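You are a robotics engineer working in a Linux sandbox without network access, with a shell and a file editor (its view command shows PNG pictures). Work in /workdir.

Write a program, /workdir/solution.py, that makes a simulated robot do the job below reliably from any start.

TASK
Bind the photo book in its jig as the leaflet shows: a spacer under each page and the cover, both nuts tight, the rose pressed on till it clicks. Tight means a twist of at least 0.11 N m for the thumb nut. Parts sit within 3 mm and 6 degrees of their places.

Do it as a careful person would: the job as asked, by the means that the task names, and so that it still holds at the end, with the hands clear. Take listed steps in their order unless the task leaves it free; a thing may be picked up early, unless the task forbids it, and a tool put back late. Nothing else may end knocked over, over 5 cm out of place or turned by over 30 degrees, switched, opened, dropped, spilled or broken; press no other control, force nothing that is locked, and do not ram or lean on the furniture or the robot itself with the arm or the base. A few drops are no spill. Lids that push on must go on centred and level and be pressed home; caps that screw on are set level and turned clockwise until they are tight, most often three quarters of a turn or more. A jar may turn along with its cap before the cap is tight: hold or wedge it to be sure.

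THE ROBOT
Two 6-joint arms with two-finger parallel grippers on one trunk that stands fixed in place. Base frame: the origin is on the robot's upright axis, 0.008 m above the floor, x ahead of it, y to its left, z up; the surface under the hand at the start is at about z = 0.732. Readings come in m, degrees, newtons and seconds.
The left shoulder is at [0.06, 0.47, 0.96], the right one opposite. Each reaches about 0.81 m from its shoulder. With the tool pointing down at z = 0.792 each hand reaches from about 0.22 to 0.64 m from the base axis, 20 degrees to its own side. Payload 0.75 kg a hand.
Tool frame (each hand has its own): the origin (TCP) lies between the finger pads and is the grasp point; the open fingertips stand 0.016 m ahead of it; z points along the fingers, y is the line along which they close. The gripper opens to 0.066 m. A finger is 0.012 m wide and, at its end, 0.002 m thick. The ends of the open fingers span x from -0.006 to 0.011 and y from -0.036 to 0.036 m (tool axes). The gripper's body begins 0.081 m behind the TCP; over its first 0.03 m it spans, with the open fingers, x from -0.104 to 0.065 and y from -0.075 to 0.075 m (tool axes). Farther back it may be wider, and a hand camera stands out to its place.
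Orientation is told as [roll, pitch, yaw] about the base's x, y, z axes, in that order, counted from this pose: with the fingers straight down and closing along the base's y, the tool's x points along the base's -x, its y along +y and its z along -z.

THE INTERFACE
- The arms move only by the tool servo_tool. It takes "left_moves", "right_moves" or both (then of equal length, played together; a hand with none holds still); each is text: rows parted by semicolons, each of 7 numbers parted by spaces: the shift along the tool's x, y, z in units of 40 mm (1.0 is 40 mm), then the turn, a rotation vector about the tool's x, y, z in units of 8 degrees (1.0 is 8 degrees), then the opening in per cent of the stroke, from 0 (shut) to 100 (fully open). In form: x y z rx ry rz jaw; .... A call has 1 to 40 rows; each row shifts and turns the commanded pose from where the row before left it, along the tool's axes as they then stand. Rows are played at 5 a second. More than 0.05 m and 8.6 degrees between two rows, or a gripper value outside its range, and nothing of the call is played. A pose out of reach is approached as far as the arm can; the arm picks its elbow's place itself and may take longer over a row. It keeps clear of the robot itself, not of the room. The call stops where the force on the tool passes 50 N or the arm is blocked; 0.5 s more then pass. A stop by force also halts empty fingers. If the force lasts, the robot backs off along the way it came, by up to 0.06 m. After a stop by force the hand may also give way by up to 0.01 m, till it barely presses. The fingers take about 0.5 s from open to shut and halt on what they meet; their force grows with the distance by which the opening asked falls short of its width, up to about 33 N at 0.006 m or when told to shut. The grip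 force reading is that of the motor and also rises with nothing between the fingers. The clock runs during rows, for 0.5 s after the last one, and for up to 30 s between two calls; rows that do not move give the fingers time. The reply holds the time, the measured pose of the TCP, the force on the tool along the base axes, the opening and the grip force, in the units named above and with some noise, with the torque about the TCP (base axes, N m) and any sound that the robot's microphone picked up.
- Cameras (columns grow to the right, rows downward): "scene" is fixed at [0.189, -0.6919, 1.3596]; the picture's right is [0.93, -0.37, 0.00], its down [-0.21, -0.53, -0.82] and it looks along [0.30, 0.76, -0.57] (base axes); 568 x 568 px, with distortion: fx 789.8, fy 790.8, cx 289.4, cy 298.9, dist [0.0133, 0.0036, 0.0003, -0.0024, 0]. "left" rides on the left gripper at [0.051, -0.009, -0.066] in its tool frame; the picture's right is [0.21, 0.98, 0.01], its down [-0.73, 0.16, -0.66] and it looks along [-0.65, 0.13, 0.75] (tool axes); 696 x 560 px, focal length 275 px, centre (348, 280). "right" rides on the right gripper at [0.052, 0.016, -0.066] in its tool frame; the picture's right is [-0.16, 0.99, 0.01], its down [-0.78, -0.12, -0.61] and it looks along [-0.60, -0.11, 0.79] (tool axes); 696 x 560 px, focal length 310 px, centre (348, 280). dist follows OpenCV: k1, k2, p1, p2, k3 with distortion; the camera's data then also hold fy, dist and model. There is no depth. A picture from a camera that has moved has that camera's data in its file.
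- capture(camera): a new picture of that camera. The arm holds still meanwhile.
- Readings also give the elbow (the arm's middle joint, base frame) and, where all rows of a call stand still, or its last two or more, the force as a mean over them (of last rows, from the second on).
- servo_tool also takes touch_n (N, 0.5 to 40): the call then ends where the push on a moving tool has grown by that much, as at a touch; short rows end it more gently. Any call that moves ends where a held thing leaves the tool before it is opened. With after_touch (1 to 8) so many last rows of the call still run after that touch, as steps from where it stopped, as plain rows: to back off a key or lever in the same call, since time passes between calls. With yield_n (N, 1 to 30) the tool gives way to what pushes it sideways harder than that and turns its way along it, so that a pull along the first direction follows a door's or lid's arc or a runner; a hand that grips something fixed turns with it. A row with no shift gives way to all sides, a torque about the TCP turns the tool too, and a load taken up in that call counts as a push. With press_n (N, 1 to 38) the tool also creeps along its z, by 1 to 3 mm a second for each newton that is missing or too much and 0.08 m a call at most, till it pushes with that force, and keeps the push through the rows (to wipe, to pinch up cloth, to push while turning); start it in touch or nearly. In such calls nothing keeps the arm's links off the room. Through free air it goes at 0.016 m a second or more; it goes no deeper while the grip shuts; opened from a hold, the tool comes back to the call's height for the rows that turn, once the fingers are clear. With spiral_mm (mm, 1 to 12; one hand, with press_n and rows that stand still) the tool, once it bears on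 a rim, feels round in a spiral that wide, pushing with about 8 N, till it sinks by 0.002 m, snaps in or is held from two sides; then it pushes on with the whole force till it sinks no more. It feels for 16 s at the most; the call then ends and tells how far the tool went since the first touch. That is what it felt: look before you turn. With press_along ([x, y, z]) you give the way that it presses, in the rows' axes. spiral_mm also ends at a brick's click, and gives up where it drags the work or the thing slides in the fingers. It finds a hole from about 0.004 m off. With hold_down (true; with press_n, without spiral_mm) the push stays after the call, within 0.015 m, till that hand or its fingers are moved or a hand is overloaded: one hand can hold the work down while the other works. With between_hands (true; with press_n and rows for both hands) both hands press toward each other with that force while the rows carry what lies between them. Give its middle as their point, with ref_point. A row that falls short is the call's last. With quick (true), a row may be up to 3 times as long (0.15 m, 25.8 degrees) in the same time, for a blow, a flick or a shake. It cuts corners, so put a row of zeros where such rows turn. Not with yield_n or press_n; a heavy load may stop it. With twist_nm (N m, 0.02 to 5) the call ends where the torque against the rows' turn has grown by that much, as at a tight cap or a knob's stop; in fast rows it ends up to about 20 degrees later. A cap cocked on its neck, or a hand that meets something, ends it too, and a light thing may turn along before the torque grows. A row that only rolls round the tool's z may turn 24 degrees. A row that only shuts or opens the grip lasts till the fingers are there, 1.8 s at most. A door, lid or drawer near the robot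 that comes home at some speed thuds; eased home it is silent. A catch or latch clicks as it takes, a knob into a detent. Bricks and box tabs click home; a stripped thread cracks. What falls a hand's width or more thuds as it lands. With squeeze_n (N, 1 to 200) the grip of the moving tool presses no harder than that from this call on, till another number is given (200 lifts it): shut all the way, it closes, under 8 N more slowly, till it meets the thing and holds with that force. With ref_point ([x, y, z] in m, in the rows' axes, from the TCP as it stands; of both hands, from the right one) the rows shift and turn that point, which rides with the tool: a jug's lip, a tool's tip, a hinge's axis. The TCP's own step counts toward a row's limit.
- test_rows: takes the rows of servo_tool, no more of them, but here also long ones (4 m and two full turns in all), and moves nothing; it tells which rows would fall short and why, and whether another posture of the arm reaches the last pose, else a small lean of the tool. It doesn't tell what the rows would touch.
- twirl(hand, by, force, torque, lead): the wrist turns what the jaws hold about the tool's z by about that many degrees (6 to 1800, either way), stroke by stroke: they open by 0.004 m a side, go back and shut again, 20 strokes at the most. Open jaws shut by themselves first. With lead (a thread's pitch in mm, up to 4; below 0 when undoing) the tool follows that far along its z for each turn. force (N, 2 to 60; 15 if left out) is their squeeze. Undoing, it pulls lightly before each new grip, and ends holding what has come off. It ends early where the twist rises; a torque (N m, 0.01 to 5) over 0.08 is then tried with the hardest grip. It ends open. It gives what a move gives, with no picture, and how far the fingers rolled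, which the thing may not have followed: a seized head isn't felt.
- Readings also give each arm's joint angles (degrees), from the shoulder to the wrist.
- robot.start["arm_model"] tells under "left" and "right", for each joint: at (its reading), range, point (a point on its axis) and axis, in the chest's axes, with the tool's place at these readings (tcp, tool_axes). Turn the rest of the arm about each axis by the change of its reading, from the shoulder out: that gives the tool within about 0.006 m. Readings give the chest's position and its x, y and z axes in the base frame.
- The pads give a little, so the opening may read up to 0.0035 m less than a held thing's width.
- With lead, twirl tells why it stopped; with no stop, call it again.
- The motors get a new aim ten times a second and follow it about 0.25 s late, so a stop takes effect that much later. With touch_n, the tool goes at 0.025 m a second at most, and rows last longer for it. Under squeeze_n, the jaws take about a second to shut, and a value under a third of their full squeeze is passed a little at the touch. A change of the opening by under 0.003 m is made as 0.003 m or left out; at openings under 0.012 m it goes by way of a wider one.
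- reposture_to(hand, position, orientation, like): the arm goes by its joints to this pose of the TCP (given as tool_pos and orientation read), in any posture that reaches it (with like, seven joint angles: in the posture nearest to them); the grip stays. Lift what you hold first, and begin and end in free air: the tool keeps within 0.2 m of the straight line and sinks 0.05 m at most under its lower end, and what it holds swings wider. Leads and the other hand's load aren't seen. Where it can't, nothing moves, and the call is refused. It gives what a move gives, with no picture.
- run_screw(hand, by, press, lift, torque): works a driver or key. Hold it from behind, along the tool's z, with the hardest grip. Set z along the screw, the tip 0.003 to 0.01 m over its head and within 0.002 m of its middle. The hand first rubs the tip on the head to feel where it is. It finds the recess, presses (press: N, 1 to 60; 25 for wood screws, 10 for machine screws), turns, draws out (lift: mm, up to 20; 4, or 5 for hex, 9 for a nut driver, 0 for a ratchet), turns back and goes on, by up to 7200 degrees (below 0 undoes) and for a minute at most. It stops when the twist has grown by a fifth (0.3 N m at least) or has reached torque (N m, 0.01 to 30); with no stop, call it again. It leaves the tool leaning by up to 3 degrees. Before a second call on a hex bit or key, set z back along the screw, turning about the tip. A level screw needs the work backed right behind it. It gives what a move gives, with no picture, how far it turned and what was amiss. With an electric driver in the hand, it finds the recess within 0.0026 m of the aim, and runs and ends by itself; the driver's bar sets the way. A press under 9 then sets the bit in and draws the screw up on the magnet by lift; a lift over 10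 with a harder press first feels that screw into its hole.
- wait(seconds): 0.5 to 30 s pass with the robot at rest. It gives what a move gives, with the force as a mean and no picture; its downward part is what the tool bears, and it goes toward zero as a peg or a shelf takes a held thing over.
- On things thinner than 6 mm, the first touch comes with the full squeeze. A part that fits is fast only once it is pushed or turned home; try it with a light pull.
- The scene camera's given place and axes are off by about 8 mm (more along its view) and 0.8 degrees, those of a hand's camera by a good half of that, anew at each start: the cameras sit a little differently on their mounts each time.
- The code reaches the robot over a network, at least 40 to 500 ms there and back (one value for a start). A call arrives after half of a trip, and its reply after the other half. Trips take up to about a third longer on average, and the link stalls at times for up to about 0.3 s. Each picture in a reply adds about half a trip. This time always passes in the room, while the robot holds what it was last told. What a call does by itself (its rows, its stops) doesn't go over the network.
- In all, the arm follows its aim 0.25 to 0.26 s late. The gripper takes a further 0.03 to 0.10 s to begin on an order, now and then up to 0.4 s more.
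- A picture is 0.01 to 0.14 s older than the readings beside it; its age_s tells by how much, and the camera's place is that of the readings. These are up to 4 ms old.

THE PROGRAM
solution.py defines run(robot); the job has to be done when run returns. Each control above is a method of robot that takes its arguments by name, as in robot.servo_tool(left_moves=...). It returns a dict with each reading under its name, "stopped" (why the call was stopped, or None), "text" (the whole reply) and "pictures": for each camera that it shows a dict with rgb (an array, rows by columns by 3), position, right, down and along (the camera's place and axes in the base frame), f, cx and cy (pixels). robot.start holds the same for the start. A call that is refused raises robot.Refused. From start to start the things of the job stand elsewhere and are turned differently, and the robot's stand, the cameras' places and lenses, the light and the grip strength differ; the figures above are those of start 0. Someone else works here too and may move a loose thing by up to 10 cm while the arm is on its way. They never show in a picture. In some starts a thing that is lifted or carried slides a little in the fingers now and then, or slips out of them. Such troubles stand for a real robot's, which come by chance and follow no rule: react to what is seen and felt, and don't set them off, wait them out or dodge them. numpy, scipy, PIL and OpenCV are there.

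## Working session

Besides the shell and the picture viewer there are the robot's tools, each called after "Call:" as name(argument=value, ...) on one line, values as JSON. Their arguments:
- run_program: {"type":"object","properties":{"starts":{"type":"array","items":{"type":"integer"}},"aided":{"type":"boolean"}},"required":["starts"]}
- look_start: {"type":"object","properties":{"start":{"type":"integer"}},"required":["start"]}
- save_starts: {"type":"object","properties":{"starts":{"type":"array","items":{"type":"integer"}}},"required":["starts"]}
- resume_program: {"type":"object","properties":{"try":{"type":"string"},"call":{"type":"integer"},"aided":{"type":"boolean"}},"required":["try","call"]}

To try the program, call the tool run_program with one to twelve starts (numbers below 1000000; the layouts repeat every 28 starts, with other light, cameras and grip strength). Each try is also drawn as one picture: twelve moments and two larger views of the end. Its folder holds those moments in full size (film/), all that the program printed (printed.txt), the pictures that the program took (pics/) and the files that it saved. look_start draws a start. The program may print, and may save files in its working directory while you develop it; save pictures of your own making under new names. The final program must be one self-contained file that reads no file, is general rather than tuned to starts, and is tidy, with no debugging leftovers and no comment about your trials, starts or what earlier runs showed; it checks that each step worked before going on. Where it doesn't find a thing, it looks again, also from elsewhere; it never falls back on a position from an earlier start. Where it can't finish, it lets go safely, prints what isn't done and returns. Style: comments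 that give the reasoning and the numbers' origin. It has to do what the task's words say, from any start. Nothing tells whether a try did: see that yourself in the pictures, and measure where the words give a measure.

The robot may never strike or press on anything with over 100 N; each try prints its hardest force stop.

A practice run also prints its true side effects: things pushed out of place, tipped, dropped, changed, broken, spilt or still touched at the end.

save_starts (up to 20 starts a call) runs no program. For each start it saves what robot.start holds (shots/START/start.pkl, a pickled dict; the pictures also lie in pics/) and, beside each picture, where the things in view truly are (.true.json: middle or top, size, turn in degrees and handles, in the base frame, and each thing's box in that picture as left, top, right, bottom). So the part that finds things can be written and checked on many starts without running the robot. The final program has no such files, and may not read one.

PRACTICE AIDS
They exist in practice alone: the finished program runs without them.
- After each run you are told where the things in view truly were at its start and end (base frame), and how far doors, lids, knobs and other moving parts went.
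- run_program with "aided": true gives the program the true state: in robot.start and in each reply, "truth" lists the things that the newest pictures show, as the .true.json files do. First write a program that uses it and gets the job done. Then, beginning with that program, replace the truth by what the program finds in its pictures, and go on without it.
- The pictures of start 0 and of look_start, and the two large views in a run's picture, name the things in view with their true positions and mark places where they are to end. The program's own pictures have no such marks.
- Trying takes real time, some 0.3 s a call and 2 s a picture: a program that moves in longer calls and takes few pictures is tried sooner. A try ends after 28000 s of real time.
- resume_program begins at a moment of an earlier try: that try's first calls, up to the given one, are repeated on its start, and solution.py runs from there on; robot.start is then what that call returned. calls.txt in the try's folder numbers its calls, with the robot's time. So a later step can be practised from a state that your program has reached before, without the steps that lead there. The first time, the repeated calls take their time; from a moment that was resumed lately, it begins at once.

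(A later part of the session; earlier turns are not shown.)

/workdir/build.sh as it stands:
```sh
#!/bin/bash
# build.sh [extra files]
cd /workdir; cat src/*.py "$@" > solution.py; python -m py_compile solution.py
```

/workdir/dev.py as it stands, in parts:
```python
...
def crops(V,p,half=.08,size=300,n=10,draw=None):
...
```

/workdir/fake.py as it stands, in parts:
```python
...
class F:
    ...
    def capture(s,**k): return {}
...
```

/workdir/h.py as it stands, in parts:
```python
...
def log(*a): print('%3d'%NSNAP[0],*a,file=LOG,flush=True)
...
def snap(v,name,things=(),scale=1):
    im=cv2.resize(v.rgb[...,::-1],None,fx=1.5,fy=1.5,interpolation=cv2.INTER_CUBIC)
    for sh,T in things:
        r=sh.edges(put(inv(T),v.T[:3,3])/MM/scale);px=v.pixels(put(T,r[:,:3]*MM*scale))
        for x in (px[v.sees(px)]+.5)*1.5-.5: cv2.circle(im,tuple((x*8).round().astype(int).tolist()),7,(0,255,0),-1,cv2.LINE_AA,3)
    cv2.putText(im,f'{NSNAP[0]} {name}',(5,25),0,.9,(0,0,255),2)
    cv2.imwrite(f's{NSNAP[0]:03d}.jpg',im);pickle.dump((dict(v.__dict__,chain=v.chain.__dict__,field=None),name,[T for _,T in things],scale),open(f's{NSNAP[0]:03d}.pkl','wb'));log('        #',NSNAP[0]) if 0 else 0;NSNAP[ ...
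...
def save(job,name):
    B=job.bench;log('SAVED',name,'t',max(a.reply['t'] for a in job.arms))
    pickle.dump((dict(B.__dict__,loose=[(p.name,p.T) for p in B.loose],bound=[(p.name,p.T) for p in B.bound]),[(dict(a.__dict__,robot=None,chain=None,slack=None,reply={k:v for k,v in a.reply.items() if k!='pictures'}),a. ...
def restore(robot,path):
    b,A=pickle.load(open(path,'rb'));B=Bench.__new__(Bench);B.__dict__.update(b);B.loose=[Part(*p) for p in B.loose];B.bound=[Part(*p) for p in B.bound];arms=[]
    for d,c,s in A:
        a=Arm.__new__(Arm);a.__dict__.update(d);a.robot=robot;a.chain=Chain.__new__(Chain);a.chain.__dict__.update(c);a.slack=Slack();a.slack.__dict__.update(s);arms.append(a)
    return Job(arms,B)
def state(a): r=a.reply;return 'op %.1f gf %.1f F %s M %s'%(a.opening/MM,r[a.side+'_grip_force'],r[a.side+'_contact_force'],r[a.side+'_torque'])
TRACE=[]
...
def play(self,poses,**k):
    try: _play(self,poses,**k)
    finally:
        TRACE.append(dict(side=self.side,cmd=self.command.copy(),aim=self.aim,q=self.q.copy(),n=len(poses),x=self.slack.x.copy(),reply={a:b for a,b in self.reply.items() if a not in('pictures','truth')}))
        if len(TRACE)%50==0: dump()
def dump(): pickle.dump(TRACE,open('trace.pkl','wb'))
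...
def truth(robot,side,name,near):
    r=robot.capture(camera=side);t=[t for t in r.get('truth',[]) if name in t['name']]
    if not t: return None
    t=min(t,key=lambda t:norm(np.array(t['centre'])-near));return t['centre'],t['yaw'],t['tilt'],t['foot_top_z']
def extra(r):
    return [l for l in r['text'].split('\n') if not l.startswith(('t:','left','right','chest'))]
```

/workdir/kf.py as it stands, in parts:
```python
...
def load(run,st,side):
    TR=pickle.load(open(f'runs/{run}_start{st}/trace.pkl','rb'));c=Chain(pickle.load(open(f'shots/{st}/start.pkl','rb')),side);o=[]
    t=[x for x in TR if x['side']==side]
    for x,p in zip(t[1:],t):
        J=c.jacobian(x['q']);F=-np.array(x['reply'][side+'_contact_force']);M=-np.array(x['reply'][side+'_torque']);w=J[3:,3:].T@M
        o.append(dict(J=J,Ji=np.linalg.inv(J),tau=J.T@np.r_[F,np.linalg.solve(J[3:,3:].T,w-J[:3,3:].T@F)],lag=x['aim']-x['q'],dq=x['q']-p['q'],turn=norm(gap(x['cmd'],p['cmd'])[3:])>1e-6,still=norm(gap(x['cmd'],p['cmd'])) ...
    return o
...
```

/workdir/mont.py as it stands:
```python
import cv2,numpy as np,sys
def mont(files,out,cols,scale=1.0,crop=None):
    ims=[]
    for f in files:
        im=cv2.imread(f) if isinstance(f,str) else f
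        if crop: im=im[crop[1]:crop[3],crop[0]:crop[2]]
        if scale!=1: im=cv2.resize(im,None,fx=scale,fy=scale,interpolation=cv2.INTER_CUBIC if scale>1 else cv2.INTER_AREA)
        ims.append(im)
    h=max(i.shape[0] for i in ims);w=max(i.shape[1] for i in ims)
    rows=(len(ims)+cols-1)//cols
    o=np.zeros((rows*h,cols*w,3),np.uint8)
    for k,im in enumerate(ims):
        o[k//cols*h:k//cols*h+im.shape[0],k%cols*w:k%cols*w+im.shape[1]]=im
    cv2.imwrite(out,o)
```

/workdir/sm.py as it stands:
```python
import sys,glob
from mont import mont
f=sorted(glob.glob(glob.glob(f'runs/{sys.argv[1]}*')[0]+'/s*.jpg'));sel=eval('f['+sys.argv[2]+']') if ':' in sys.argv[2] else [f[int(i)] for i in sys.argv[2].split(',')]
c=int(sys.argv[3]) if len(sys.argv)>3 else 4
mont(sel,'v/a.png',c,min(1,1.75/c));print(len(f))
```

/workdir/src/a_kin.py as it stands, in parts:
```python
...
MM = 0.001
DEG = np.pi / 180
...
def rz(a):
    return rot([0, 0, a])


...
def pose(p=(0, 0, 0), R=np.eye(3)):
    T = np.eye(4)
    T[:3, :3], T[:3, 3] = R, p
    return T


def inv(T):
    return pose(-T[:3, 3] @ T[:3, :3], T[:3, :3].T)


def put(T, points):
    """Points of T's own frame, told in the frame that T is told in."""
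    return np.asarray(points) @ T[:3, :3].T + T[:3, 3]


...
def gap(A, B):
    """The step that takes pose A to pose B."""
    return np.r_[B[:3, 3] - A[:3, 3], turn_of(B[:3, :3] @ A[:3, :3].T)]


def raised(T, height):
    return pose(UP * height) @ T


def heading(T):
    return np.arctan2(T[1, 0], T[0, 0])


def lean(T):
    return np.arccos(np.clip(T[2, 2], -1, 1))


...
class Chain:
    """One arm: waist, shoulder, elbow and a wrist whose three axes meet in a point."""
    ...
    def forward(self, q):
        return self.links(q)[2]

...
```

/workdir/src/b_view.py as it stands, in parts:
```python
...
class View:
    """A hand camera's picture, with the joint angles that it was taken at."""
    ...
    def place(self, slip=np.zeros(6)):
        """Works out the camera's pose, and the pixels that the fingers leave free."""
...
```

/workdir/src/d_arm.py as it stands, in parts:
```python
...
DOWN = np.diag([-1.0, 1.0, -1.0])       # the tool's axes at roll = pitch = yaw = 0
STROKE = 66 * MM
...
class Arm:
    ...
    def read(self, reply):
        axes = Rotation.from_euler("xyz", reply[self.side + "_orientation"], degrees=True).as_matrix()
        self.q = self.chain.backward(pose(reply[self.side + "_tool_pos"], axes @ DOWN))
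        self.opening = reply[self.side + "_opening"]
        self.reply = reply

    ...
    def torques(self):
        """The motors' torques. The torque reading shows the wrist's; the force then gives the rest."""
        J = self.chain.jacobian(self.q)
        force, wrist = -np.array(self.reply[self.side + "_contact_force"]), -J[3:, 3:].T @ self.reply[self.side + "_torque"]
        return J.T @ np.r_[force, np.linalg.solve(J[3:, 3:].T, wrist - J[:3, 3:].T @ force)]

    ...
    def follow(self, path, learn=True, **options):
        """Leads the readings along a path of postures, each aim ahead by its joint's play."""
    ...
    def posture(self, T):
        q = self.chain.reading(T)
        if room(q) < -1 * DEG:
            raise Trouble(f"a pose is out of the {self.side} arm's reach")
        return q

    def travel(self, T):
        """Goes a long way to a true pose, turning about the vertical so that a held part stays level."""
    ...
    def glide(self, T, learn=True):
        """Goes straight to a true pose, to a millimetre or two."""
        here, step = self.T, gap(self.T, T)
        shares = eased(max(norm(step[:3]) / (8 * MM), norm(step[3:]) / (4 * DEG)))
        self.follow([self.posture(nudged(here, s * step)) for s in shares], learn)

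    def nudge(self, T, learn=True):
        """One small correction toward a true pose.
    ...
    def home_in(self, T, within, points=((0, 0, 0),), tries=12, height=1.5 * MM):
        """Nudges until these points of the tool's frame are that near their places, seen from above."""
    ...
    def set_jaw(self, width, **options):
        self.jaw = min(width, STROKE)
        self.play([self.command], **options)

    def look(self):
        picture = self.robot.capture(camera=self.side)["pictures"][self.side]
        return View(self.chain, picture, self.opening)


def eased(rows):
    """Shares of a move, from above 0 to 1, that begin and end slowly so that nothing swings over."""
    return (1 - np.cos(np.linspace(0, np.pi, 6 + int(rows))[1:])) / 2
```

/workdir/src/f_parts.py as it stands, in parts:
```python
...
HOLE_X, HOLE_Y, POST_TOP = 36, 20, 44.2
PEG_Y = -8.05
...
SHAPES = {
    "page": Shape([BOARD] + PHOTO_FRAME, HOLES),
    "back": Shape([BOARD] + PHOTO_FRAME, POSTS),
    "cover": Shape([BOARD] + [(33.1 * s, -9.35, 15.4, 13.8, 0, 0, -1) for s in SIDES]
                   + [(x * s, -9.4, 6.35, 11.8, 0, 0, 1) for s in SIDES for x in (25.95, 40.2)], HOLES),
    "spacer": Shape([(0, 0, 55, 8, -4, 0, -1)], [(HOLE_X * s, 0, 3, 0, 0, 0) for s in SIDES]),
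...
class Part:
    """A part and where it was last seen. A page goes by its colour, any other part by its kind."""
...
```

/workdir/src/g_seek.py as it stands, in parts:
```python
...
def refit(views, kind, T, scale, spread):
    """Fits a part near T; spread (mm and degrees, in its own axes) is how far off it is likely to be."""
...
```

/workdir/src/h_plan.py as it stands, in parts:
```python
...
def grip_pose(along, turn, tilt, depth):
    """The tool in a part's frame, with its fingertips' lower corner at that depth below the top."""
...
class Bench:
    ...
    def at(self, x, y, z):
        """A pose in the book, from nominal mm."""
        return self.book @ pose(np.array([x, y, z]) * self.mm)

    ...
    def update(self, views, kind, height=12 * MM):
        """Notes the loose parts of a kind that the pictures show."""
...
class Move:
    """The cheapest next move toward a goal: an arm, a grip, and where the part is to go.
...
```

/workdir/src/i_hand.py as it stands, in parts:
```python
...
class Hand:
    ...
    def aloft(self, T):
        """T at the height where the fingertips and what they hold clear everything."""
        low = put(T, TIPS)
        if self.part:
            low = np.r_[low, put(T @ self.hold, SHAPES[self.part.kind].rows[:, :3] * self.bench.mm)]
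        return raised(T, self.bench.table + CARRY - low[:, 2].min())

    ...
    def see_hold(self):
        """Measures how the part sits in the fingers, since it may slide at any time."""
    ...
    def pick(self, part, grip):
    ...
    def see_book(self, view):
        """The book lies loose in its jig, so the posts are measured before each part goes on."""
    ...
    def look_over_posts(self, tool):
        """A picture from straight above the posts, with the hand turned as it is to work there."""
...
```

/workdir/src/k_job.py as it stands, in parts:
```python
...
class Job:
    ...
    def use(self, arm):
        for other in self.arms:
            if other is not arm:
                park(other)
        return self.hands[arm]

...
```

```bash
cd /workdir && cat runs/023_start4/log.txt | cut -c1-220; cat runs/023_start4/printed.txt | tail; python3 sm.py 023 0,1,3,12 4
```

```text
  0 2 nut-goal [ 1.15 -0.24 -0.08] roll 0.029 op 16.0 gf 33.2 F [12.8, 11.5, 4.9] M [-0.24, 0.21, 0.04] [] ([0.458, -0.066, 0.784], -109.0, 1, [0.778, 0.79])
  0 4 nut-goal [ 0.05  0.74 -2.8 ] roll -0.007 op 16.0 gf 33.5 F [-12.4, -13.3, 3.5] M [-0.13, 0.28, 0.01] [] ([0.457, -0.065, 0.781], -109.0, 1, [0.775, 0.787])
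  0 open nut-goal [ 0.47  0.84 -2.89] roll 0.040 op 26.4 gf 0.1 F [6.2, 5.8, 0.1] M [-0.14, 0.32, 0.06] [] ([0.458, -0.065, 0.779], -109.0, 0, [0.773, 0.785])
  0 wait nut-goal [ 0.47  0.84 -2.89] roll -0.051 op 26.4 gf 0.1 F [5.8, 5.8, 0.4] M [-0.13, 0.35, -0.03] [] ([0.458, -0.065, 0.779], -109.0, 0, [0.773, 0.785])
  0 [ 0.74  0.53 -5.12 -0.01 -0.06  0.  ] 0.9724086239220089
  1       home 2 [-0.33  0.52  1.   -0.2   0.1   0.19]
  1 [ 0.7   0.38 -5.16  0.11 -0.06 87.5 ] 0.9476916908984379
  2 shut nut-goal [ 1.37  2.12 -4.34] roll 0.010 op 17.6 gf 8.7 F [6.4, 5.8, 2.6] M [-0.14, 0.19, 0.0] [] ([0.458, -0.064, 0.779], -109.0, 0, [0.773, 0.785])
  2 turned nut-goal [ 0.8  -0.64 -3.9 ] roll 0.027 op 16.8 gf 7.7 F [-8.8, -8.6, -4.4] M [0.25, -0.23, 0.04] [] ([0.458, -0.064, 0.78], 115.0, 0, [0.774, 0.786])
  2       home 3 [ 0.28  0.62  1.14 -0.02  0.    0.28]
  2 [ 0.57  0.4  -5.47  0.11 -0.22 87.5 ] 0.9660149881864732
  3 shut nut-goal [ 0.69  0.35 -3.81] roll 0.052 op 17.6 gf 8.6 F [3.7, 4.8, 0.7] M [-0.33, 0.14, 0.04] [] ([0.458, -0.064, 0.779], 115.0, 0, [0.773, 0.785])
  3 turned nut-goal [ 0.66  0.45 -3.22] roll 0.051 op 16.8 gf 8.3 F [-4.1, -3.8, -4.6] M [0.08, -0.22, 0.06] [] ([0.458, -0.065, 0.78], -21.0, 1, [0.774, 0.785])
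  3       home 3 [ 0.09  0.52  0.67  0.02  0.09 -0.02]
  3 [ 0.87  0.48 -5.66  0.01 -0.13 87.51] 0.9493172432333109
  4 shut nut-goal [ 1.98  1.36 -4.71] roll -0.023 op 17.6 gf 8.7 F [-11.9, -12.0, 2.4] M [0.25, -0.2, -0.01] [] ([0.458, -0.065, 0.779], -21.0, 0, [0.773, 0.784])
  4 turned nut-goal [ 1.22  0.26 -5.8 ] roll 0.025 op 16.8 gf 8.0 F [-10.1, -10.1, 2.8] M [0.21, -0.35, 0.04] [] ([0.458, -0.065, 0.778], -156.0, 0, [0.772, 0.784])
  4       home 1 [ 0.11  0.42  1.06  0.2  -0.02  0.36]
  4 [ 1.14  0.34 -5.97  0.06 -0.2  87.5 ] 0.9577053925969273
  5 shut nut-goal [ 2.11  2.39 -4.39] roll -0.045 op 17.6 gf 9.0 F [13.5, 14.4, -0.3] M [-0.28, 0.29, -0.06] [] ([0.459, -0.064, 0.778], -156.0, 0, [0.772, 0.784])
  5 turned nut-goal [ 1.01 -1.06 -5.72] roll -0.013 op 16.8 gf 9.1 F [-11.3, -11.6, 0.2] M [0.3, -0.19, 0.0] [] ([0.458, -0.065, 0.778], 70.0, 0, [0.772, 0.784])
  5       home 0 [-0.32 -0.08  1.25 -0.12  0.06 -0.12]
  5 [ 0.68  0.1  -6.26  0.12 -0.27 87.5 ] 0.9552539370988122
  6 shut nut-goal [ 0.52  0.64 -4.42] roll 0.029 op 17.6 gf 8.6 F [-7.6, -8.9, -0.6] M [-0.09, -0.09, 0.03] [] ([0.457, -0.064, 0.778], 70.0, 0, [0.772, 0.784])
  6 turned nut-goal [ 1.29  1.26 -5.61] roll 0.005 op 16.8 gf 9.5 F [15.9, 17.2, 1.4] M [-0.33, 0.18, -0.01] [] ([0.458, -0.064, 0.778], -68.0, 0, [0.772, 0.783])
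  6       home 1 [-0.11  0.32  1.34 -0.03  0.01 -0.03]
  6 [ 1.    0.95 -6.4   0.28 -0.13 87.5 ] 0.945734147510993
  7 shut nut-goal [-0.03 -0.77 -4.82] roll 0.051 op 17.6 gf 8.8 F [-8.3, -8.6, 0.5] M [0.11, -0.2, 0.06] [] ([0.458, -0.064, 0.778], -68.0, 0, [0.772, 0.783])
  7 turned nut-goal [ 0.45  0.66 -6.5 ] roll 0.046 op 16.8 gf 7.6 F [-8.7, -8.4, 0.2] M [0.24, -0.28, 0.06] [] ([0.458, -0.065, 0.777], 159.0, 0, [0.771, 0.783])
  7       home 3 [ 0.4   0.01  1.09  0.06 -0.05  0.07]
  7 [ 0.24  0.22 -6.75  0.12 -0.05 87.5 ] 0.9684760717378318
  8 shut nut-goal [-0.71 -2.06 -8.61] roll 0.017 op 17.2 gf 8.5 F [3.4, 3.0, 0.1] M [0.08, -0.04, 0.02] [] ([0.458, -0.064, 0.778], 159.0, 0, [0.772, 0.783])
  8 turned nut-goal [-1.15  3.95 -4.92] roll 0.042 op 16.8 gf 8.9 F [-10.4, -10.3, -0.4] M [0.34, -0.29, 0.06] [] ([0.456, -0.065, 0.781], 17.0, 2, [0.775, 0.787])
  8       home 2 [ 0.1   0.41  0.25  0.1   0.04 -0.14]
  8 [ 0.17  0.02 -7.08  0.32  0.17 87.5 ] 0.954530628825815
  9 shut nut-goal [ 0.84  0.76 -6.7 ] roll 0.009 op 18.0 gf 8.6 F [-5.2, -5.1, -0.2] M [0.23, -0.19, 0.02] [] ([0.457, -0.065, 0.777], 17.0, 0, [0.771, 0.783])
  9 turned nut-goal [ 0.25 -0.08 -8.53] roll -0.044 op 17.6 gf 8.1 F [-10.5, -13.6, 0.1] M [0.32, -0.16, -0.03] [] ([0.457, -0.065, 0.777], -126.0, 0, [0.771, 0.783])
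  9       home 9 [-0.21 -0.48  1.37 -0.07  0.13  0.17]
  9 [ 0.16  0.07 -7.6   0.22 -0.   87.51] 0.9352427176066107
 10 shut nut-goal [ 0.31  0.16 -5.69] roll 0.009 op 17.6 gf 8.3 F [10.0, 10.0, -0.5] M [-0.08, -0.1, 0.01] [] ([0.458, -0.065, 0.777], -126.0, 0, [0.771, 0.783])
 10 turned nut-goal [ 1.04  0.62 -7.33] roll 0.021 op 17.6 gf 7.4 F [-0.7, 0.1, 2.0] M [0.17, -0.14, 0.03] [] ([0.458, -0.064, 0.776], 80.0, 0, [0.771, 0.782])
 10       home 5 [-0.29 -0.11 -0.82  0.08 -0.18 -0.16]
 10 [ 0.88  0.54 -7.78 -0.03  0.07 87.51] 0.9553191116710028
 11 shut nut-goal [ 0.28  0.24 -8.72] roll 0.028 op 16.8 gf 8.9 F [19.1, 20.0, -0.7] M [0.04, -0.04, 0.03] [] ([0.458, -0.064, 0.776], 80.0, 0, [0.771, 0.782])
 11 turned nut-goal [-0.27  1.45 -6.61] roll 0.011 op 16.8 gf 8.0 F [-3.9, -3.4, 0.8] M [-0.11, 0.28, 0.0] [] ([0.457, -0.064, 0.778], -66.0, 1, [0.772, 0.784])
 11       home 2 [-0.3   0.29 -0.64 -0.   -0.14  0.05]
 11 [ 0.15  0.38 -8.01  0.07  0.09 87.5 ] 0.962733845449663
 12 shut nut-goal [ 1.22  1.46 -8.5 ] roll 0.005 op 17.6 gf 8.6 F [10.2, 10.9, -0.3] M [-0.19, -0.03, 0.0] [] ([0.458, -0.065, 0.776], -66.0, 0, [0.77, 0.782])
 12 turned nut-goal [ 1.14  1.14 -7.61] roll -0.007 op 16.8 gf 9.5 F [4.4, 5.2, 1.1] M [-0.2, 0.26, -0.02] [] ([0.458, -0.065, 0.777], 159.0, 1, [0.771, 0.783])
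 12       home 1 [-0.09  0.1  -0.5   0.05 -0.04 -0.15]
 12 [ 1.29  0.16 -8.14  0.16  0.03 87.5 ] 0.9345658925159057
 13 shut nut-goal [ 0.23 -0.07 -8.32] roll -0.005 op 17.6 gf 8.7 F [-4.3, -6.3, -0.7] M [0.34, -0.2, 0.01] [] ([0.457, -0.065, 0.776], 159.0, 0, [0.77, 0.782])
 13 turned nut-goal [ 0.26  1.45 -7.41] roll -0.014 op 17.6 gf 8.6 F [-14.1, -15.3, -0.2] M [0.29, -0.24, 0.0] [] ([0.457, -0.064, 0.777], 11.0, 1, [0.771, 0.783])
13
```

```bash
cd /workdir && cat > e10.py <<'EOF'
def run(robot):
    job=restore(robot,'/workdir/runs/022_start4/above.pkl');B=job.bench
    hold,T,side=pickle.load(open('/workdir/runs/022_start4/hold.pkl','rb'))
    a=job.arms[0];h=job.hands[a];h.hold=hold;h.part=Part('nut',T)
    t=pickle.load(open('/workdir/runs/023_start4/trace.pkl','rb'))[-1];a.command=t['cmd'];a.slack.x=t['x'];a.read(robot.start)
    goal=B.at(HOLE_X,HOLE_Y,POST_TOP+12)
    def tell(s): log(s,'nut-goal',(put(a.T,h.hold[:3,3])-goal[:3,3])/MM,'roll %.3f lag %.2f'%(a.torques()[5],(a.aim-a.q)[5]/DEG),state(a),extra(a.reply),truth(robot,side,'nut',goal[:3,3]))
    N=raised(goal,-8.4*MM)@pose(R=goal[:3,:3].T);N[:2,3]+=[.5*MM,.3*MM];G=pose([0,0,(16.2-9)*MM],DOWN);h.hold=inv(G)
    yaw=heading(a.T@inv(G))
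    def arc(y0,y1,**k):
        a.follow([a.posture(N@pose(R=rz(y0+(y1-y0)*s))@G) for s in eased(abs(y1-y0)/(6*DEG))],**k)
    for k,sq in enumerate((6,6,6,10,15,20,26,200)):
        a.set_jaw(26*MM)
        arc(yaw,yaw+150*DEG);a.home_in(N@pose(R=rz(yaw+150*DEG))@G,.7*MM,[h.hold[:3,3]]);
        v=a.look();f=refit([v],'nut',N,B.scale,[1,1,1,1,1,1]);log('sq',sq,gap(goal,f.T)/U,f.quality);snap(v,'nut',[(SHAPES['nut'],f.T)],B.scale)
        a.set_jaw(0,squeeze_n=sq);tell('shut')
        for j in range(3):
            arc(yaw+(150-50*j)*DEG,yaw+(100-50*j)*DEG,learn=False);tell('turned')
        r=[]
        for j in range(4):
            a.read(robot.wait(seconds=.5));r.append(a.torques()[5])
        log('wait',np.array(r)*100)
        r=[]
        for j in range(4):
            a.read(robot.capture(camera=side)) if 0 else a.play([a.command]*3);r.append(a.torques()[5])
        log('rows',np.array(r)*100)
        N=pose([*N[:2,3],f.T[2,3]])
    dump()
EOF
./build.sh h.py e10.py
```

```text
(no output)
```

Call:
resume_program(try="023_start4", call=477, aided=true)

```text
start 4: the program crashed; ended at 804 s after 12 calls; force stops 0; side effects: flip nut is still touched; picture: runs/024_start4/film.png
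truly, at the start (base frame, m): spacer strip middle [0.308, 0.045, 0.745], turned 1.0 degrees; book page middle [0.523, 0.164, 0.746], turned -97.0 degrees; spacer strip middle [0.322, 0.013, 0.745], turned 10.0 degrees; book page middle [0.323, -0.237, 0.747], turned -89.0 degrees; spacer strip middle [0.308, -0.063, 0.745], turned -2.0 degrees; book page middle [0.427, 0.182, 0.746], turned 83.0 degrees; spacer strip middle [0.313, -0.102, 0.745], turned 2.0 degrees; book page middle [0.338, 0.197, 0.746], turned -110.0 degrees; spacer strip middle [0.311, -0.144, 0.745], turned 21.0 degrees; book cover middle [0.423, -0.217, 0.747], turned 83.0 degrees; thumb nut middle [0.24, -0.212, 0.739], turned -65.0 degrees; thumb nut middle [0.502, -0.09, 0.739], turned 144.0 degrees; rose button middle [0.553, -0.118, 0.741], turned -178.0 degrees; lace reel middle [0.46, -0.388, 0.741], turned 65.0 degrees; pink mailer left inner wall middle [0.302, -0.416, 0.734], turned to -0.0 degrees (shut 90.0, open 0.0); pink mailer left wall top middle [0.312, -0.447, 0.734], turned to -0.0 degrees (shut 90.0, open 0.0)
truly, at the end (base frame, m): book page middle [0.436, -0.031, 0.749], turned -88.0 degrees; spacer strip middle [0.457, -0.033, 0.77], turned 92.0 degrees; book page middle [0.437, -0.032, 0.755], turned -88.0 degrees; book page middle [0.437, -0.033, 0.762], turned -88.0 degrees; book page middle [0.437, -0.033, 0.769], turned -88.0 degrees; book cover middle [0.437, -0.035, 0.776], turned -88.0 degrees; thumb nut middle [0.24, -0.212, 0.739], turned -65.0 degrees; thumb nut middle [0.458, -0.069, 0.777], turned -76.0 degrees; rose button middle [0.553, -0.118, 0.741], turned -178.0 degrees; book back board middle [0.437, -0.033, 0.761], turned -88.0 degrees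; board rest middle [0.31, -0.042, 0.738], turned 1.0 degrees; board rest middle [0.372, -0.222, 0.738], turned -75.0 degrees; board rest middle [0.429, 0.179, 0.738], turned -102.0 degrees; chimney middle [0.363, 0.391, 0.748], turned -114.0 degrees; shop counter middle [0.277, 0.362, 0.748], turned -70.0 degrees; book leaflet middle [0.708, 0.05, 0.865], turned -88.0 degrees
truly, parts that move: pink mailer left inner wall turns from 90 (shut) to 0 (open) degrees: -0 at the start, -0 to -0 on the way, -0 at the end; pink mailer left wall top turns from 90 (shut) to 0 (open) degrees: -0 at the start, -0 to -0 on the way, -0 at the end
Traceback (most recent call last):
  File "solution.py", line 1446, in run
    arc(yaw+(150-50*j)*DEG,yaw+(100-50*j)*DEG,learn=False);tell('turned')
    ~~~^^^^^^^^^^^^^^^^^^^^^^^^^^^^^^^^^^^^^^^^^^^^^^^^^^^
  File "solution.py", line 1439, in arc
    a.follow([a.posture(N@pose(R=rz(y0+(y1-y0)*s))@G) for s in eased(abs(y1-y0)/(6*DEG))],**k)
    ~~~~~~~~^^^^^^^^^^^^^^^^^^^^^^^^^^^^^^^^^^^^^^^^^^^^^^^^^^^^^^^^^^^^^^^^^^^^^^^^^^^^^^^^^^
  File "solution.py", line 611, in follow
    self.play(poses + poses[-1:], **options)
    ~~~~~~~~~^^^^^^^^^^^^^^^^^^^^^^^^^^^^^^^
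  File "solution.py", line 1417, in play
    try: _play(self,poses,**k)
         ~~~~~^^^^^^^^^^^^^^^^
  File "solution.py", line 595, in play
    raise Trouble(f"the {self.side} arm stopped short: {self.reply['stopped'] or 'out of reach'}")
<run_path>.Trouble: the right arm stopped short: stopped in row 11 (right hand): the held thing left the tool; the commanded pose is now the measured one
```

```bash
cd /workdir && cat runs/024_start4/log.txt | cut -c1-220; cat runs/024_start4/printed.txt | tail
```

```text
  0       home 2 [-0.24 -0.07 -1.21  0.06 -0.06 -0.22]
  0 sq 6 [ 0.37  0.48 -8.64 -0.22 -0.02 87.5 ] 0.9346474564443311
  1 shut nut-goal [-0.69 -0.45 -8.8 ] roll 0.031 lag -0.04 op 18.0 gf 7.1 F [-3.4, -4.0, 1.9] M [-0.37, 0.1, 0.02] [] ([0.457, -0.064, 0.776], 11.0, 0, [0.77, 0.782])
  1 turned nut-goal [ 0.06  1.14 -8.01] roll 0.032 lag 0.37 op 17.6 gf 6.1 F [-9.1, -10.2, 1.5] M [0.21, -0.07, 0.04] [] ([0.459, -0.063, 0.776], -40.0, 1, [0.77, 0.782])
  1 turned nut-goal [-3.11  3.55 -7.79] roll 0.023 lag 0.23 op 14.8 gf 6.1 F [-1.9, -1.2, 1.7] M [-0.21, 0.3, 0.01] [] ([0.46, -0.066, 0.776], -70.0, 2, [0.769, 0.782])
    ~~~~~~~~^^^^^^^^^^^^^^^^^^^^^^^^^^^^^^^^^^^^^^^^^^^^^^^^^^^^^^^^^^^^^^^^^^^^^^^^^^^^^^^^^^
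  File "solution.py", line 611, in follow
    self.play(poses + poses[-1:], **options)
    ~~~~~~~~~^^^^^^^^^^^^^^^^^^^^^^^^^^^^^^^
  File "solution.py", line 1417, in play
    try: _play(self,poses,**k)
         ~~~~~^^^^^^^^^^^^^^^^
  File "solution.py", line 595, in play
    raise Trouble(f"the {self.side} arm stopped short: {self.reply['stopped'] or 'out of reach'}")
<run_path>.Trouble: the right arm stopped short: stopped in row 11 (right hand): the held thing left the tool; the commanded pose is now the measured one
```

```bash
cd /workdir && python3 - <<'EOF'
s=open('e10.py').read()
s=s[:s.index("    for k,sq in")]+'''    a.set_jaw(26*MM)
    arc(yaw,yaw+280*DEG);a.home_in(N@pose(R=rz(yaw+280*DEG))@G,.7*MM,[h.hold[:3,3]]);
    v=a.look();f=refit([v],'nut',N,B.scale,[1,1,1,1,1,1]);log(gap(goal,f.T)/U,f.quality);snap(v,'nut',[(SHAPES['nut'],f.T)],B.scale)
    a.set_jaw(0,squeeze_n=200);tell('shut');save(job,'shut');log(len(TRACE))
    try:
      for j in range(28):
        a.play([a.command@pose(R=rz(k*DEG)) for k in (3.3,6.7,10,10)]);tell(10*j+10)
        r=[a.torques()[5]]
        for j in range(4):
            a.read(robot.wait(seconds=.5));r.append(a.torques()[5])
        log('         wait',np.array(r)*100,'%.1f'%(np.mean(r)*100))
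    except Trouble as e: log(e)
    dump()
'''
open('e10.py','w').write(s)
EOF
./build.sh h.py e10.py
```

```text
(no output)
```

Call:
resume_program(try="023_start4", call=477, aided=true)

```text
start 4: the program ran to its end; ended at 927 s after 143 calls; force stops 0; side effects: flip nut is still touched; picture: runs/025_start4/film.png
truly, at the start (base frame, m): spacer strip middle [0.308, 0.045, 0.745], turned 1.0 degrees; book page middle [0.523, 0.164, 0.746], turned -97.0 degrees; spacer strip middle [0.322, 0.013, 0.745], turned 10.0 degrees; book page middle [0.323, -0.237, 0.747], turned -89.0 degrees; spacer strip middle [0.308, -0.063, 0.745], turned -2.0 degrees; book page middle [0.427, 0.182, 0.746], turned 83.0 degrees; spacer strip middle [0.313, -0.102, 0.745], turned 2.0 degrees; book page middle [0.338, 0.197, 0.746], turned -110.0 degrees; spacer strip middle [0.311, -0.144, 0.745], turned 21.0 degrees; book cover middle [0.423, -0.217, 0.747], turned 83.0 degrees; thumb nut middle [0.24, -0.212, 0.739], turned -65.0 degrees; thumb nut middle [0.502, -0.09, 0.739], turned 144.0 degrees; rose button middle [0.553, -0.118, 0.741], turned -178.0 degrees; lace reel middle [0.46, -0.388, 0.741], turned 65.0 degrees; pink mailer left inner wall middle [0.302, -0.416, 0.734], turned to -0.0 degrees (shut 90.0, open 0.0); pink mailer left wall top middle [0.312, -0.447, 0.734], turned to -0.0 degrees (shut 90.0, open 0.0)
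truly, at the end (base frame, m): book page middle [0.438, -0.03, 0.744], turned -88.0 degrees; book page middle [0.439, -0.03, 0.751], turned -88.0 degrees; book page middle [0.439, -0.03, 0.758], turned -88.0 degrees; book page middle [0.44, -0.029, 0.764], turned -88.0 degrees; book cover middle [0.44, -0.03, 0.772], turned -88.0 degrees; book back board middle [0.439, -0.03, 0.757], turned -88.0 degrees; board rest middle [0.31, -0.042, 0.738], turned 1.0 degrees; board rest middle [0.372, -0.222, 0.738], turned -75.0 degrees; board rest middle [0.429, 0.179, 0.738], turned -102.0 degrees; chimney middle [0.363, 0.391, 0.748], turned -114.0 degrees; shop counter middle [0.277, 0.362, 0.748], turned -70.0 degrees; book leaflet middle [0.708, 0.05, 0.865], turned -88.0 degrees; shop base middle [0.313, 0.529, 0.74], turned -125.0 degrees; dress form middle [0.337, 0.352, 0.749], turned -124.0 degrees; rose pot middle [0.378, 0.334, 0.748], turned -55.0 degrees; rose pot middle [0.423, 0.386, 0.748], turned -66.0 degrees
truly, parts that move: pink mailer left inner wall turns from 90 (shut) to 0 (open) degrees: -0 at the start, -0 to -0 on the way, -0 at the end; pink mailer left wall top turns from 90 (shut) to 0 (open) degrees: -0 at the start, -0 to -0 on the way, -0 at the end
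```

```bash
cd /workdir && cat runs/025_start4/log.txt | sed 's/F \[[^]]*\] M \[[^]]*\]//; s/nut-goal//' | cut -c1-220; cat runs/025_start4/printed.txt | tail
```

```text
  0       home 4 [-0.19 -0.14  1.48 -0.33  0.34 -0.21]
  0 [ 0.9   0.55 -8.4   0.04  0.27 87.51] 0.9142513100672546
  1 shut  [ 0.47  0.24 -7.  ] roll -0.007 lag -0.12 op 17.2 gf 33.2  [] ([0.458, -0.065, 0.775], 11.0, 0, [0.77, 0.781])
  1 SAVED shut t 801.7
  1 7
  1 10  [ 0.39  0.34 -7.  ] roll 0.063 lag 0.45 op 17.2 gf 33.0  [] ([0.458, -0.065, 0.775], 1.0, 0, [0.77, 0.781])
  1          wait [6.31 5.11 5.3  4.24 6.08] 5.4
  1 20  [ 0.38  0.44 -7.  ] roll 0.003 lag -0.05 op 17.2 gf 33.4  [] ([0.458, -0.065, 0.775], -9.0, 0, [0.77, 0.781])
  1          wait [ 0.35  0.42 -3.63 -0.62 -1.55] -1.0
  1 30  [ 0.49  0.64 -7.01] roll 0.055 lag 0.53 op 17.2 gf 33.2  [] ([0.458, -0.065, 0.775], -19.0, 0, [0.769, 0.781])
  1          wait [5.53 7.39 4.36 6.17 8.26] 6.3
  1 40  [ 0.6   0.75 -7.1 ] roll 0.006 lag 0.16 op 17.2 gf 33.3  [] ([0.458, -0.065, 0.775], -29.0, 0, [0.769, 0.781])
  1          wait [ 0.55  6.49 -1.47 -3.56  0.49] 0.5
  1 50  [ 0.61  0.84 -7.11] roll 0.067 lag 0.62 op 17.2 gf 33.9  [] ([0.458, -0.065, 0.775], -39.0, 0, [0.769, 0.781])
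  1          wait [6.65 7.55 1.34 3.41 7.49] 5.3
  1 60  [ 0.42  0.74 -7.11] roll 0.082 lag 0.69 op 17.2 gf 33.3  [] ([0.458, -0.065, 0.775], -48.0, 0, [0.769, 0.781])
  1          wait [8.17 7.12 9.18 7.04 6.25] 7.6
  1 70  [ 0.52  0.84 -7.21] roll 0.056 lag 0.30 op 17.2 gf 32.8  [] ([0.458, -0.065, 0.775], -59.0, 0, [0.769, 0.781])
  1          wait [5.58 7.62 7.4  8.28 4.28] 6.6
  1 80  [ 0.5   0.83 -6.71] roll 0.092 lag 0.60 op 17.2 gf 33.6  [] ([0.458, -0.065, 0.776], -69.0, 0, [0.77, 0.782])
  1          wait [9.23 4.34 3.35 2.36 5.46] 4.9
  1 90  [ 0.32  1.04 -7.11] roll 0.058 lag 0.56 op 17.2 gf 32.9  [] ([0.457, -0.065, 0.775], -78.0, 0, [0.769, 0.781])
  1          wait [5.84 2.8  3.56 1.47 0.39] 2.8
  1 100  [ 0.32  0.84 -7.11] roll 0.128 lag 1.09 op 17.2 gf 32.8  [] ([0.458, -0.065, 0.775], -88.0, 0, [0.769, 0.781])
  1          wait [12.79  3.17  4.17  3.21  4.15] 5.5
  1 110  [ 0.63  0.84 -7.31] roll 0.166 lag 0.92 op 17.2 gf 33.3  [] ([0.458, -0.065, 0.775], -97.0, 0, [0.769, 0.781])
  1          wait [16.57 12.38  8.39 10.08  2.24] 9.9
  1 120  [ 0.64  0.84 -7.31] roll 0.174 lag 0.98 op 17.2 gf 33.5  [] ([0.458, -0.065, 0.775], -104.0, 0, [0.769, 0.781])
  1          wait [17.45  9.39  9.15  8.18  8.3 ] 10.5
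  1 130  [ 0.63  0.34 -7.21] roll 0.102 lag 0.76 op 16.8 gf 32.6  [] ([0.458, -0.065, 0.775], -105.0, 0, [0.769, 0.781])
  1          wait [10.23 10.36  9.22  9.45  8.43] 9.5
  1 140  [ 0.41  0.46 -6.69] roll 0.111 lag 1.01 op 16.0 gf 33.2  [] ([0.458, -0.064, 0.776], -105.0, 0, [0.77, 0.782])
  1          wait [11.07 11.11  9.98  9.13  9.17] 10.1
  1 150  [ 0.43  0.43 -7.22] roll 0.252 lag 1.55 op 16.0 gf 33.5  [] ([0.458, -0.064, 0.775], -111.0, 0, [0.769, 0.781])
  1          wait [25.18 16.07 13.11 10.24 10.19] 15.0
  1 160  [-0.    0.34 -6.61] roll 0.301 lag 1.92 op 16.0 gf 33.0  [] ([0.457, -0.065, 0.776], -120.0, 0, [0.77, 0.782])
  1          wait [30.12 19.15 14.26 10.38  6.3 ] 16.0
  1 170  [-0.1   0.44 -6.61] roll 0.302 lag 1.68 op 16.0 gf 33.1  [] ([0.457, -0.065, 0.776], -129.0, 0, [0.77, 0.782])
  1          wait [30.2  16.32 17.42 15.48  9.53] 17.8
  1 180  [-0.21  0.44 -6.61] roll 0.306 lag 2.09 op 16.4 gf 33.1  [] ([0.457, -0.065, 0.776], -137.0, 0, [0.77, 0.782])
  1          wait [30.64 20.91 17.95 12.99 12.67] 19.0
  1 190  [-0.42  0.65 -6.7 ] roll 0.317 lag 2.00 op 16.8 gf 32.6  [] ([0.458, -0.064, 0.776], -141.0, 0, [0.77, 0.782])
  1          wait [31.7  24.18 19.23 10.03 13.28] 19.7
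  1 200  [-1.23  1.25 -6.69] roll 0.189 lag 1.21 op 16.8 gf 32.9  [] ([0.458, -0.064, 0.776], -143.0, 1, [0.77, 0.782])
  1          wait [18.95 11.19  7.01  8.01  7.95] 10.6
  1 210  [-2.56  1.77 -6.68] roll 0.052 lag 0.38 op 16.0 gf 32.4  [] ([0.459, -0.065, 0.776], -144.0, 1, [0.77, 0.782])
  1          wait [ 5.17 -1.87 -0.74  3.23  2.16] 1.6
  1 220  [-3.36  2.77 -6.87] roll 0.201 lag 1.28 op 15.6 gf 32.9  [] ([0.459, -0.065, 0.776], -145.0, 2, [0.769, 0.782])
  1          wait [20.06 13.   12.   17.12 15.08] 15.5
  1 the right arm stopped short: stopped in row 4 (right hand): the held thing left the tool; the commanded pose is now the measured one
```

```bash
cd /workdir && python3 - <<'EOF'
import pickle,glob,collections
C=collections.Counter();S=[]
for f in glob.glob('runs/02*/trace.pkl'):
    for t in pickle.load(open(f,'rb')):
        C.update(t['reply'].keys())
        for k,v in t['reply'].items():
            if 'sound' in k or 'hear' in k: S.append((f,t['reply']['t'],v))
print(C);print(S)
EOF
sed -n '560,575p' runs/025_start4/calls.txt
```

```text
Counter({'stopped': 1332, 'text': 1332, 't': 1332, 'left_tool_pos': 1332, 'left_orientation': 1332, 'left_contact_force': 1332, 'left_torque': 1332, 'left_opening': 1332, 'left_grip_force': 1332, 'left_joint angles': 1332, 'left_elbow': 1332, 'right_tool_pos': 1332, 'right_orientation': 1332, 'right_contact_force': 1332, 'right_torque': 1332, 'right_opening': 1332, 'right_grip_force': 1332, 'right_joint angles': 1332, 'right_elbow': 1332, 'chest position': 1332, 'chest axes': 1332, "left joints allow a turn about the tool's z of": 749, "right joints allow a turn about the tool's z of": 583, 'left_mean force': 154, 'right_mean force': 154, 'stopped in row 4 (right hand)': 1})
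[]
560 870.7 s servo_tool
561 870.7 s capture
562 871.8 s wait
563 872.8 s wait
564 873.9 s wait
565 874.9 s wait
566 876.3 s servo_tool
567 876.3 s capture
568 877.4 s wait
569 878.5 s wait
570 879.5 s wait
571 880.5 s wait
572 881.9 s servo_tool
573 882.0 s capture
574 883.0 s wait
575 884.1 s wait
```

```bash
cd /workdir && cat > t5.py <<'EOF'
from dev import *
def loadsnap(f):
    d,name,Ts,scale=pickle.load(open(f,'rb'));v=View.__new__(View);v.__dict__.update(d);c=Chain.__new__(Chain);c.__dict__.update(d['chain']);v.chain=c;v.place();return v,name,Ts,scale
if __name__=='__main__':
    V=[loadsnap(f)[0] for f in sorted(glob.glob('runs/02[23]_start4/s0*.pkl'))[:9]]
    o=crops(V,[.55303,-.11536,.740],.022,380,8)
    cv2.imwrite('v/a.png',np.vstack([np.hstack(o[:4]),np.hstack(o[4:8])]))
EOF
python3 t5.py
```

```text
Traceback (most recent call last):
  File "/workdir/t5.py", line 7, in <module>
    cv2.imwrite('v/a.png',np.vstack([np.hstack(o[:4]),np.hstack(o[4:8])]))
                          ~~~~~~~~~^^^^^^^^^^^^^^^^^^^^^^^^^^^^^^^^^^^^^^
ValueError: all the input array dimensions except for the concatenation axis must match exactly, but along dimension 1, the array at index 0 has size 1520 and the array at index 1 has size 1140
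```

View /workdir/v/a.png

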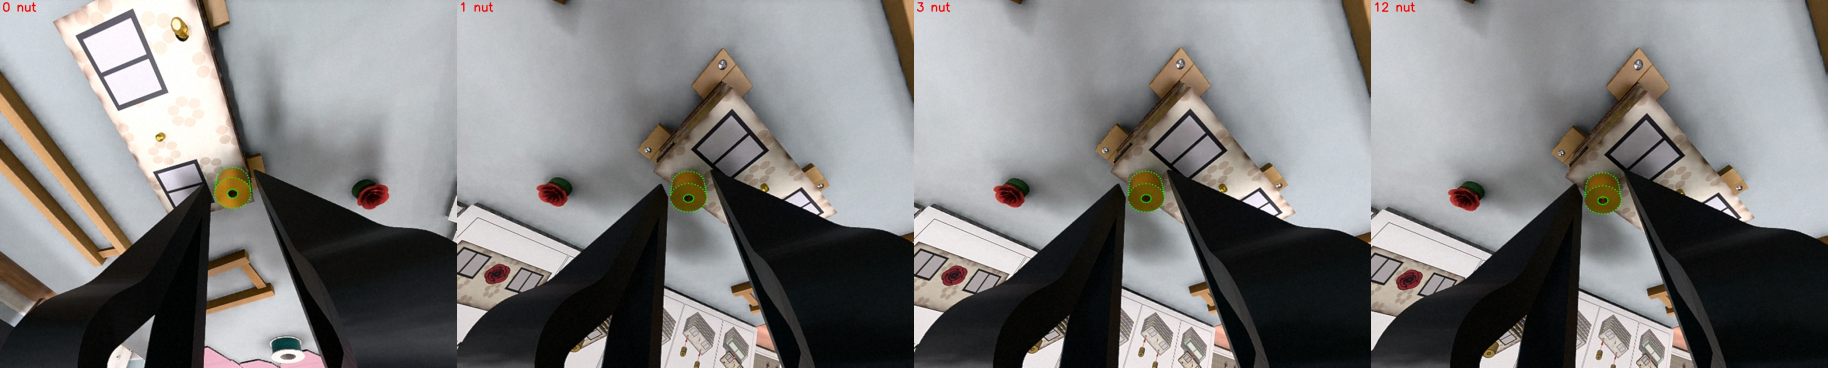

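```bash
cd /workdir && cat >> dev.py <<'EOF'
def loadsnap(f):
    d,name,Ts,scale=pickle.load(open(f,'rb'));v=View.__new__(View);v.__dict__.update(d);c=Chain.__new__(Chain);c.__dict__.update(d['chain']);v.chain=c;v.place();return v,name,Ts,scale
def tile(o,c,out='v/a.png'):
    o=list(o)+[np.zeros_like(o[0])]*(-len(o)%c);cv2.imwrite(out,np.vstack([np.hstack(o[i:i+c]) for i in range(0,len(o),c)]))
EOF
cat > t5.py <<'EOF'
from dev import *
V=[loadsnap(f)[0] for f in sorted(glob.glob('runs/02[23]_start4/s0*.pkl'))[:9]]
o=crops(V,[.55303,-.11536,.740],.02,380,8)
tile([(255*(i/255)**.6).astype(np.uint8) for i in o],4)
EOF
python3 t5.py
```

```text
(no output)
```

View /workdir/v/a.png

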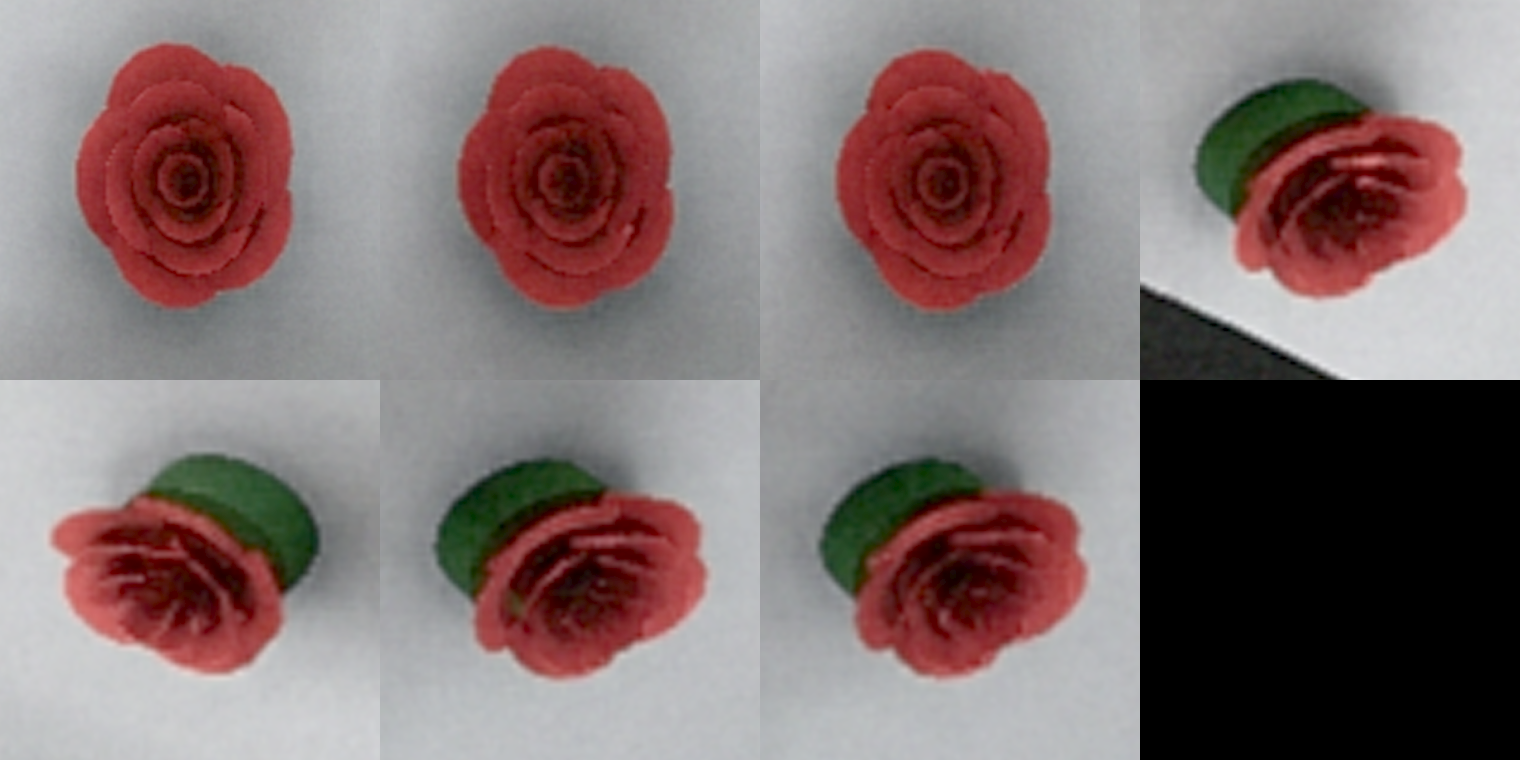

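```bash
cd /workdir && cat > e11.py <<'EOF'
def run(robot):
    job=restore(robot,'/workdir/runs/021_start4/stack.pkl');B=job.bench
    p=[p for p in B.loose if p.name=='rose'][0];a=job.arms[0];h=job.use(a)
    for yaw,tilt,z in ((-90,0,25),(-60,-10,20),(0,-15,20),(60,-15,20),(120,0,25),(180,20,15),(-150,20,20),(-150,0,20)):
        try:
            a.jaw=STROKE;a.travel(raised(p.T@grip_pose(0,yaw*DEG,tilt*DEG,0),(z+15)*MM));snap(a.look(),'ring')
        except Trouble as e: log(yaw,e)
    goal=B.at(0,PEG_Y,B.height+16)
    m=Move(B,job.arms,p,goal,job.dice)
    log(m.arm.side,m.cost,m.stop,180-lean(m.grip)/DEG,m.grip[:3,3]/MM)
    h=job.use(m.arm);a=m.arm
    h.see_book(h.look_over_posts(m.to@m.twin@m.grip))
    h.pick(m.part,m.grip);h.hold=h.hold@inv(m.twin)
    def tell(s): log(s,(put(a.T@h.hold,[0,0,-16*MM])-put(goal,[0,0,-16*MM]))/MM,'cmd %.1f'%((a.command-a.chain.forward(a.q))[2,3]/MM),state(a),extra(a.reply),truth(robot,a.side,'rose b',goal[:3,3]))
    def tool(z): return raised(goal,z*MM)@inv(h.hold)
    a.travel(h.aloft(tool(0)));a.glide(tool(12));h.see_hold()
    a.home_in(tool(7.5),.5*MM,put(h.hold,[[0,0,-16*MM]]));tell('above');log(goal[:3,3]/MM,truth(robot,a.side,'cover',goal[:3,3]))
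    save(job,'above');pickle.dump((h.hold,m.part.T,a.side),open('hold.pkl','wb'));log('t',a.reply['t'])
    for d in (5,3,1,0):
        a.nudge(tool(d),learn=False);tell(d)
    h.see_hold()
    for k in range(12):
        a.play([raised(a.command,-5*MM)]*2);tell('push')
    h.see_hold()
    dump()
EOF
./build.sh h.py e11.py
```

```text
(no output)
```

Call:
resume_program(try="021_start4", call=331, aided=true)

```text
start 4: the program ran to its end; ended at 602 s after 65 calls; force stops 0; side effects: flip cover is still touched; flip rose is still touched; picture: runs/026_start4/film.png
truly, at the start (base frame, m): spacer strip middle [0.308, 0.045, 0.745], turned 1.0 degrees; book page middle [0.523, 0.164, 0.746], turned -97.0 degrees; spacer strip middle [0.322, 0.013, 0.745], turned 10.0 degrees; book page middle [0.323, -0.237, 0.747], turned -89.0 degrees; spacer strip middle [0.308, -0.063, 0.745], turned -2.0 degrees; book page middle [0.427, 0.182, 0.746], turned 83.0 degrees; spacer strip middle [0.313, -0.102, 0.745], turned 2.0 degrees; book page middle [0.338, 0.197, 0.746], turned -110.0 degrees; spacer strip middle [0.311, -0.144, 0.745], turned 21.0 degrees; book cover middle [0.423, -0.217, 0.747], turned 83.0 degrees; thumb nut middle [0.24, -0.212, 0.739], turned -65.0 degrees; thumb nut middle [0.502, -0.09, 0.739], turned 144.0 degrees; rose button middle [0.553, -0.118, 0.741], turned -178.0 degrees; lace reel middle [0.46, -0.388, 0.741], turned 65.0 degrees; pink mailer left inner wall middle [0.302, -0.416, 0.734], turned to -0.0 degrees (shut 90.0, open 0.0); pink mailer left wall top middle [0.312, -0.447, 0.734], turned to -0.0 degrees (shut 90.0, open 0.0)
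truly, at the end (base frame, m): book page middle [0.437, -0.029, 0.743], turned -88.0 degrees; book page middle [0.437, -0.029, 0.75], turned -88.0 degrees; book page middle [0.437, -0.03, 0.756], turned -88.0 degrees; book page middle [0.437, -0.029, 0.763], turned -88.0 degrees; book cover middle [0.437, -0.03, 0.77], turned -88.0 degrees; rose button middle [0.448, -0.025, 0.78], turned -113.0 degrees; book back board middle [0.437, -0.03, 0.756], turned -88.0 degrees; board rest middle [0.31, -0.042, 0.738], turned 1.0 degrees; board rest middle [0.372, -0.222, 0.738], turned -75.0 degrees; board rest middle [0.429, 0.179, 0.738], turned -102.0 degrees; book leaflet middle [0.708, 0.05, 0.865], turned -88.0 degrees; chimney middle [0.363, 0.391, 0.748], turned -114.0 degrees; shop counter middle [0.277, 0.362, 0.748], turned -70.0 degrees; shop base middle [0.313, 0.529, 0.74], turned -125.0 degrees; dress form middle [0.337, 0.352, 0.749], turned -124.0 degrees; rose pot middle [0.378, 0.334, 0.748], turned -55.0 degrees
truly, parts that move: pink mailer left inner wall turns from 90 (shut) to 0 (open) degrees: -0 at the start, -0 to -0 on the way, -0 at the end; pink mailer left wall top turns from 90 (shut) to 0 (open) degrees: -0 at the start, -0 to -0 on the way, -0 at the end
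```

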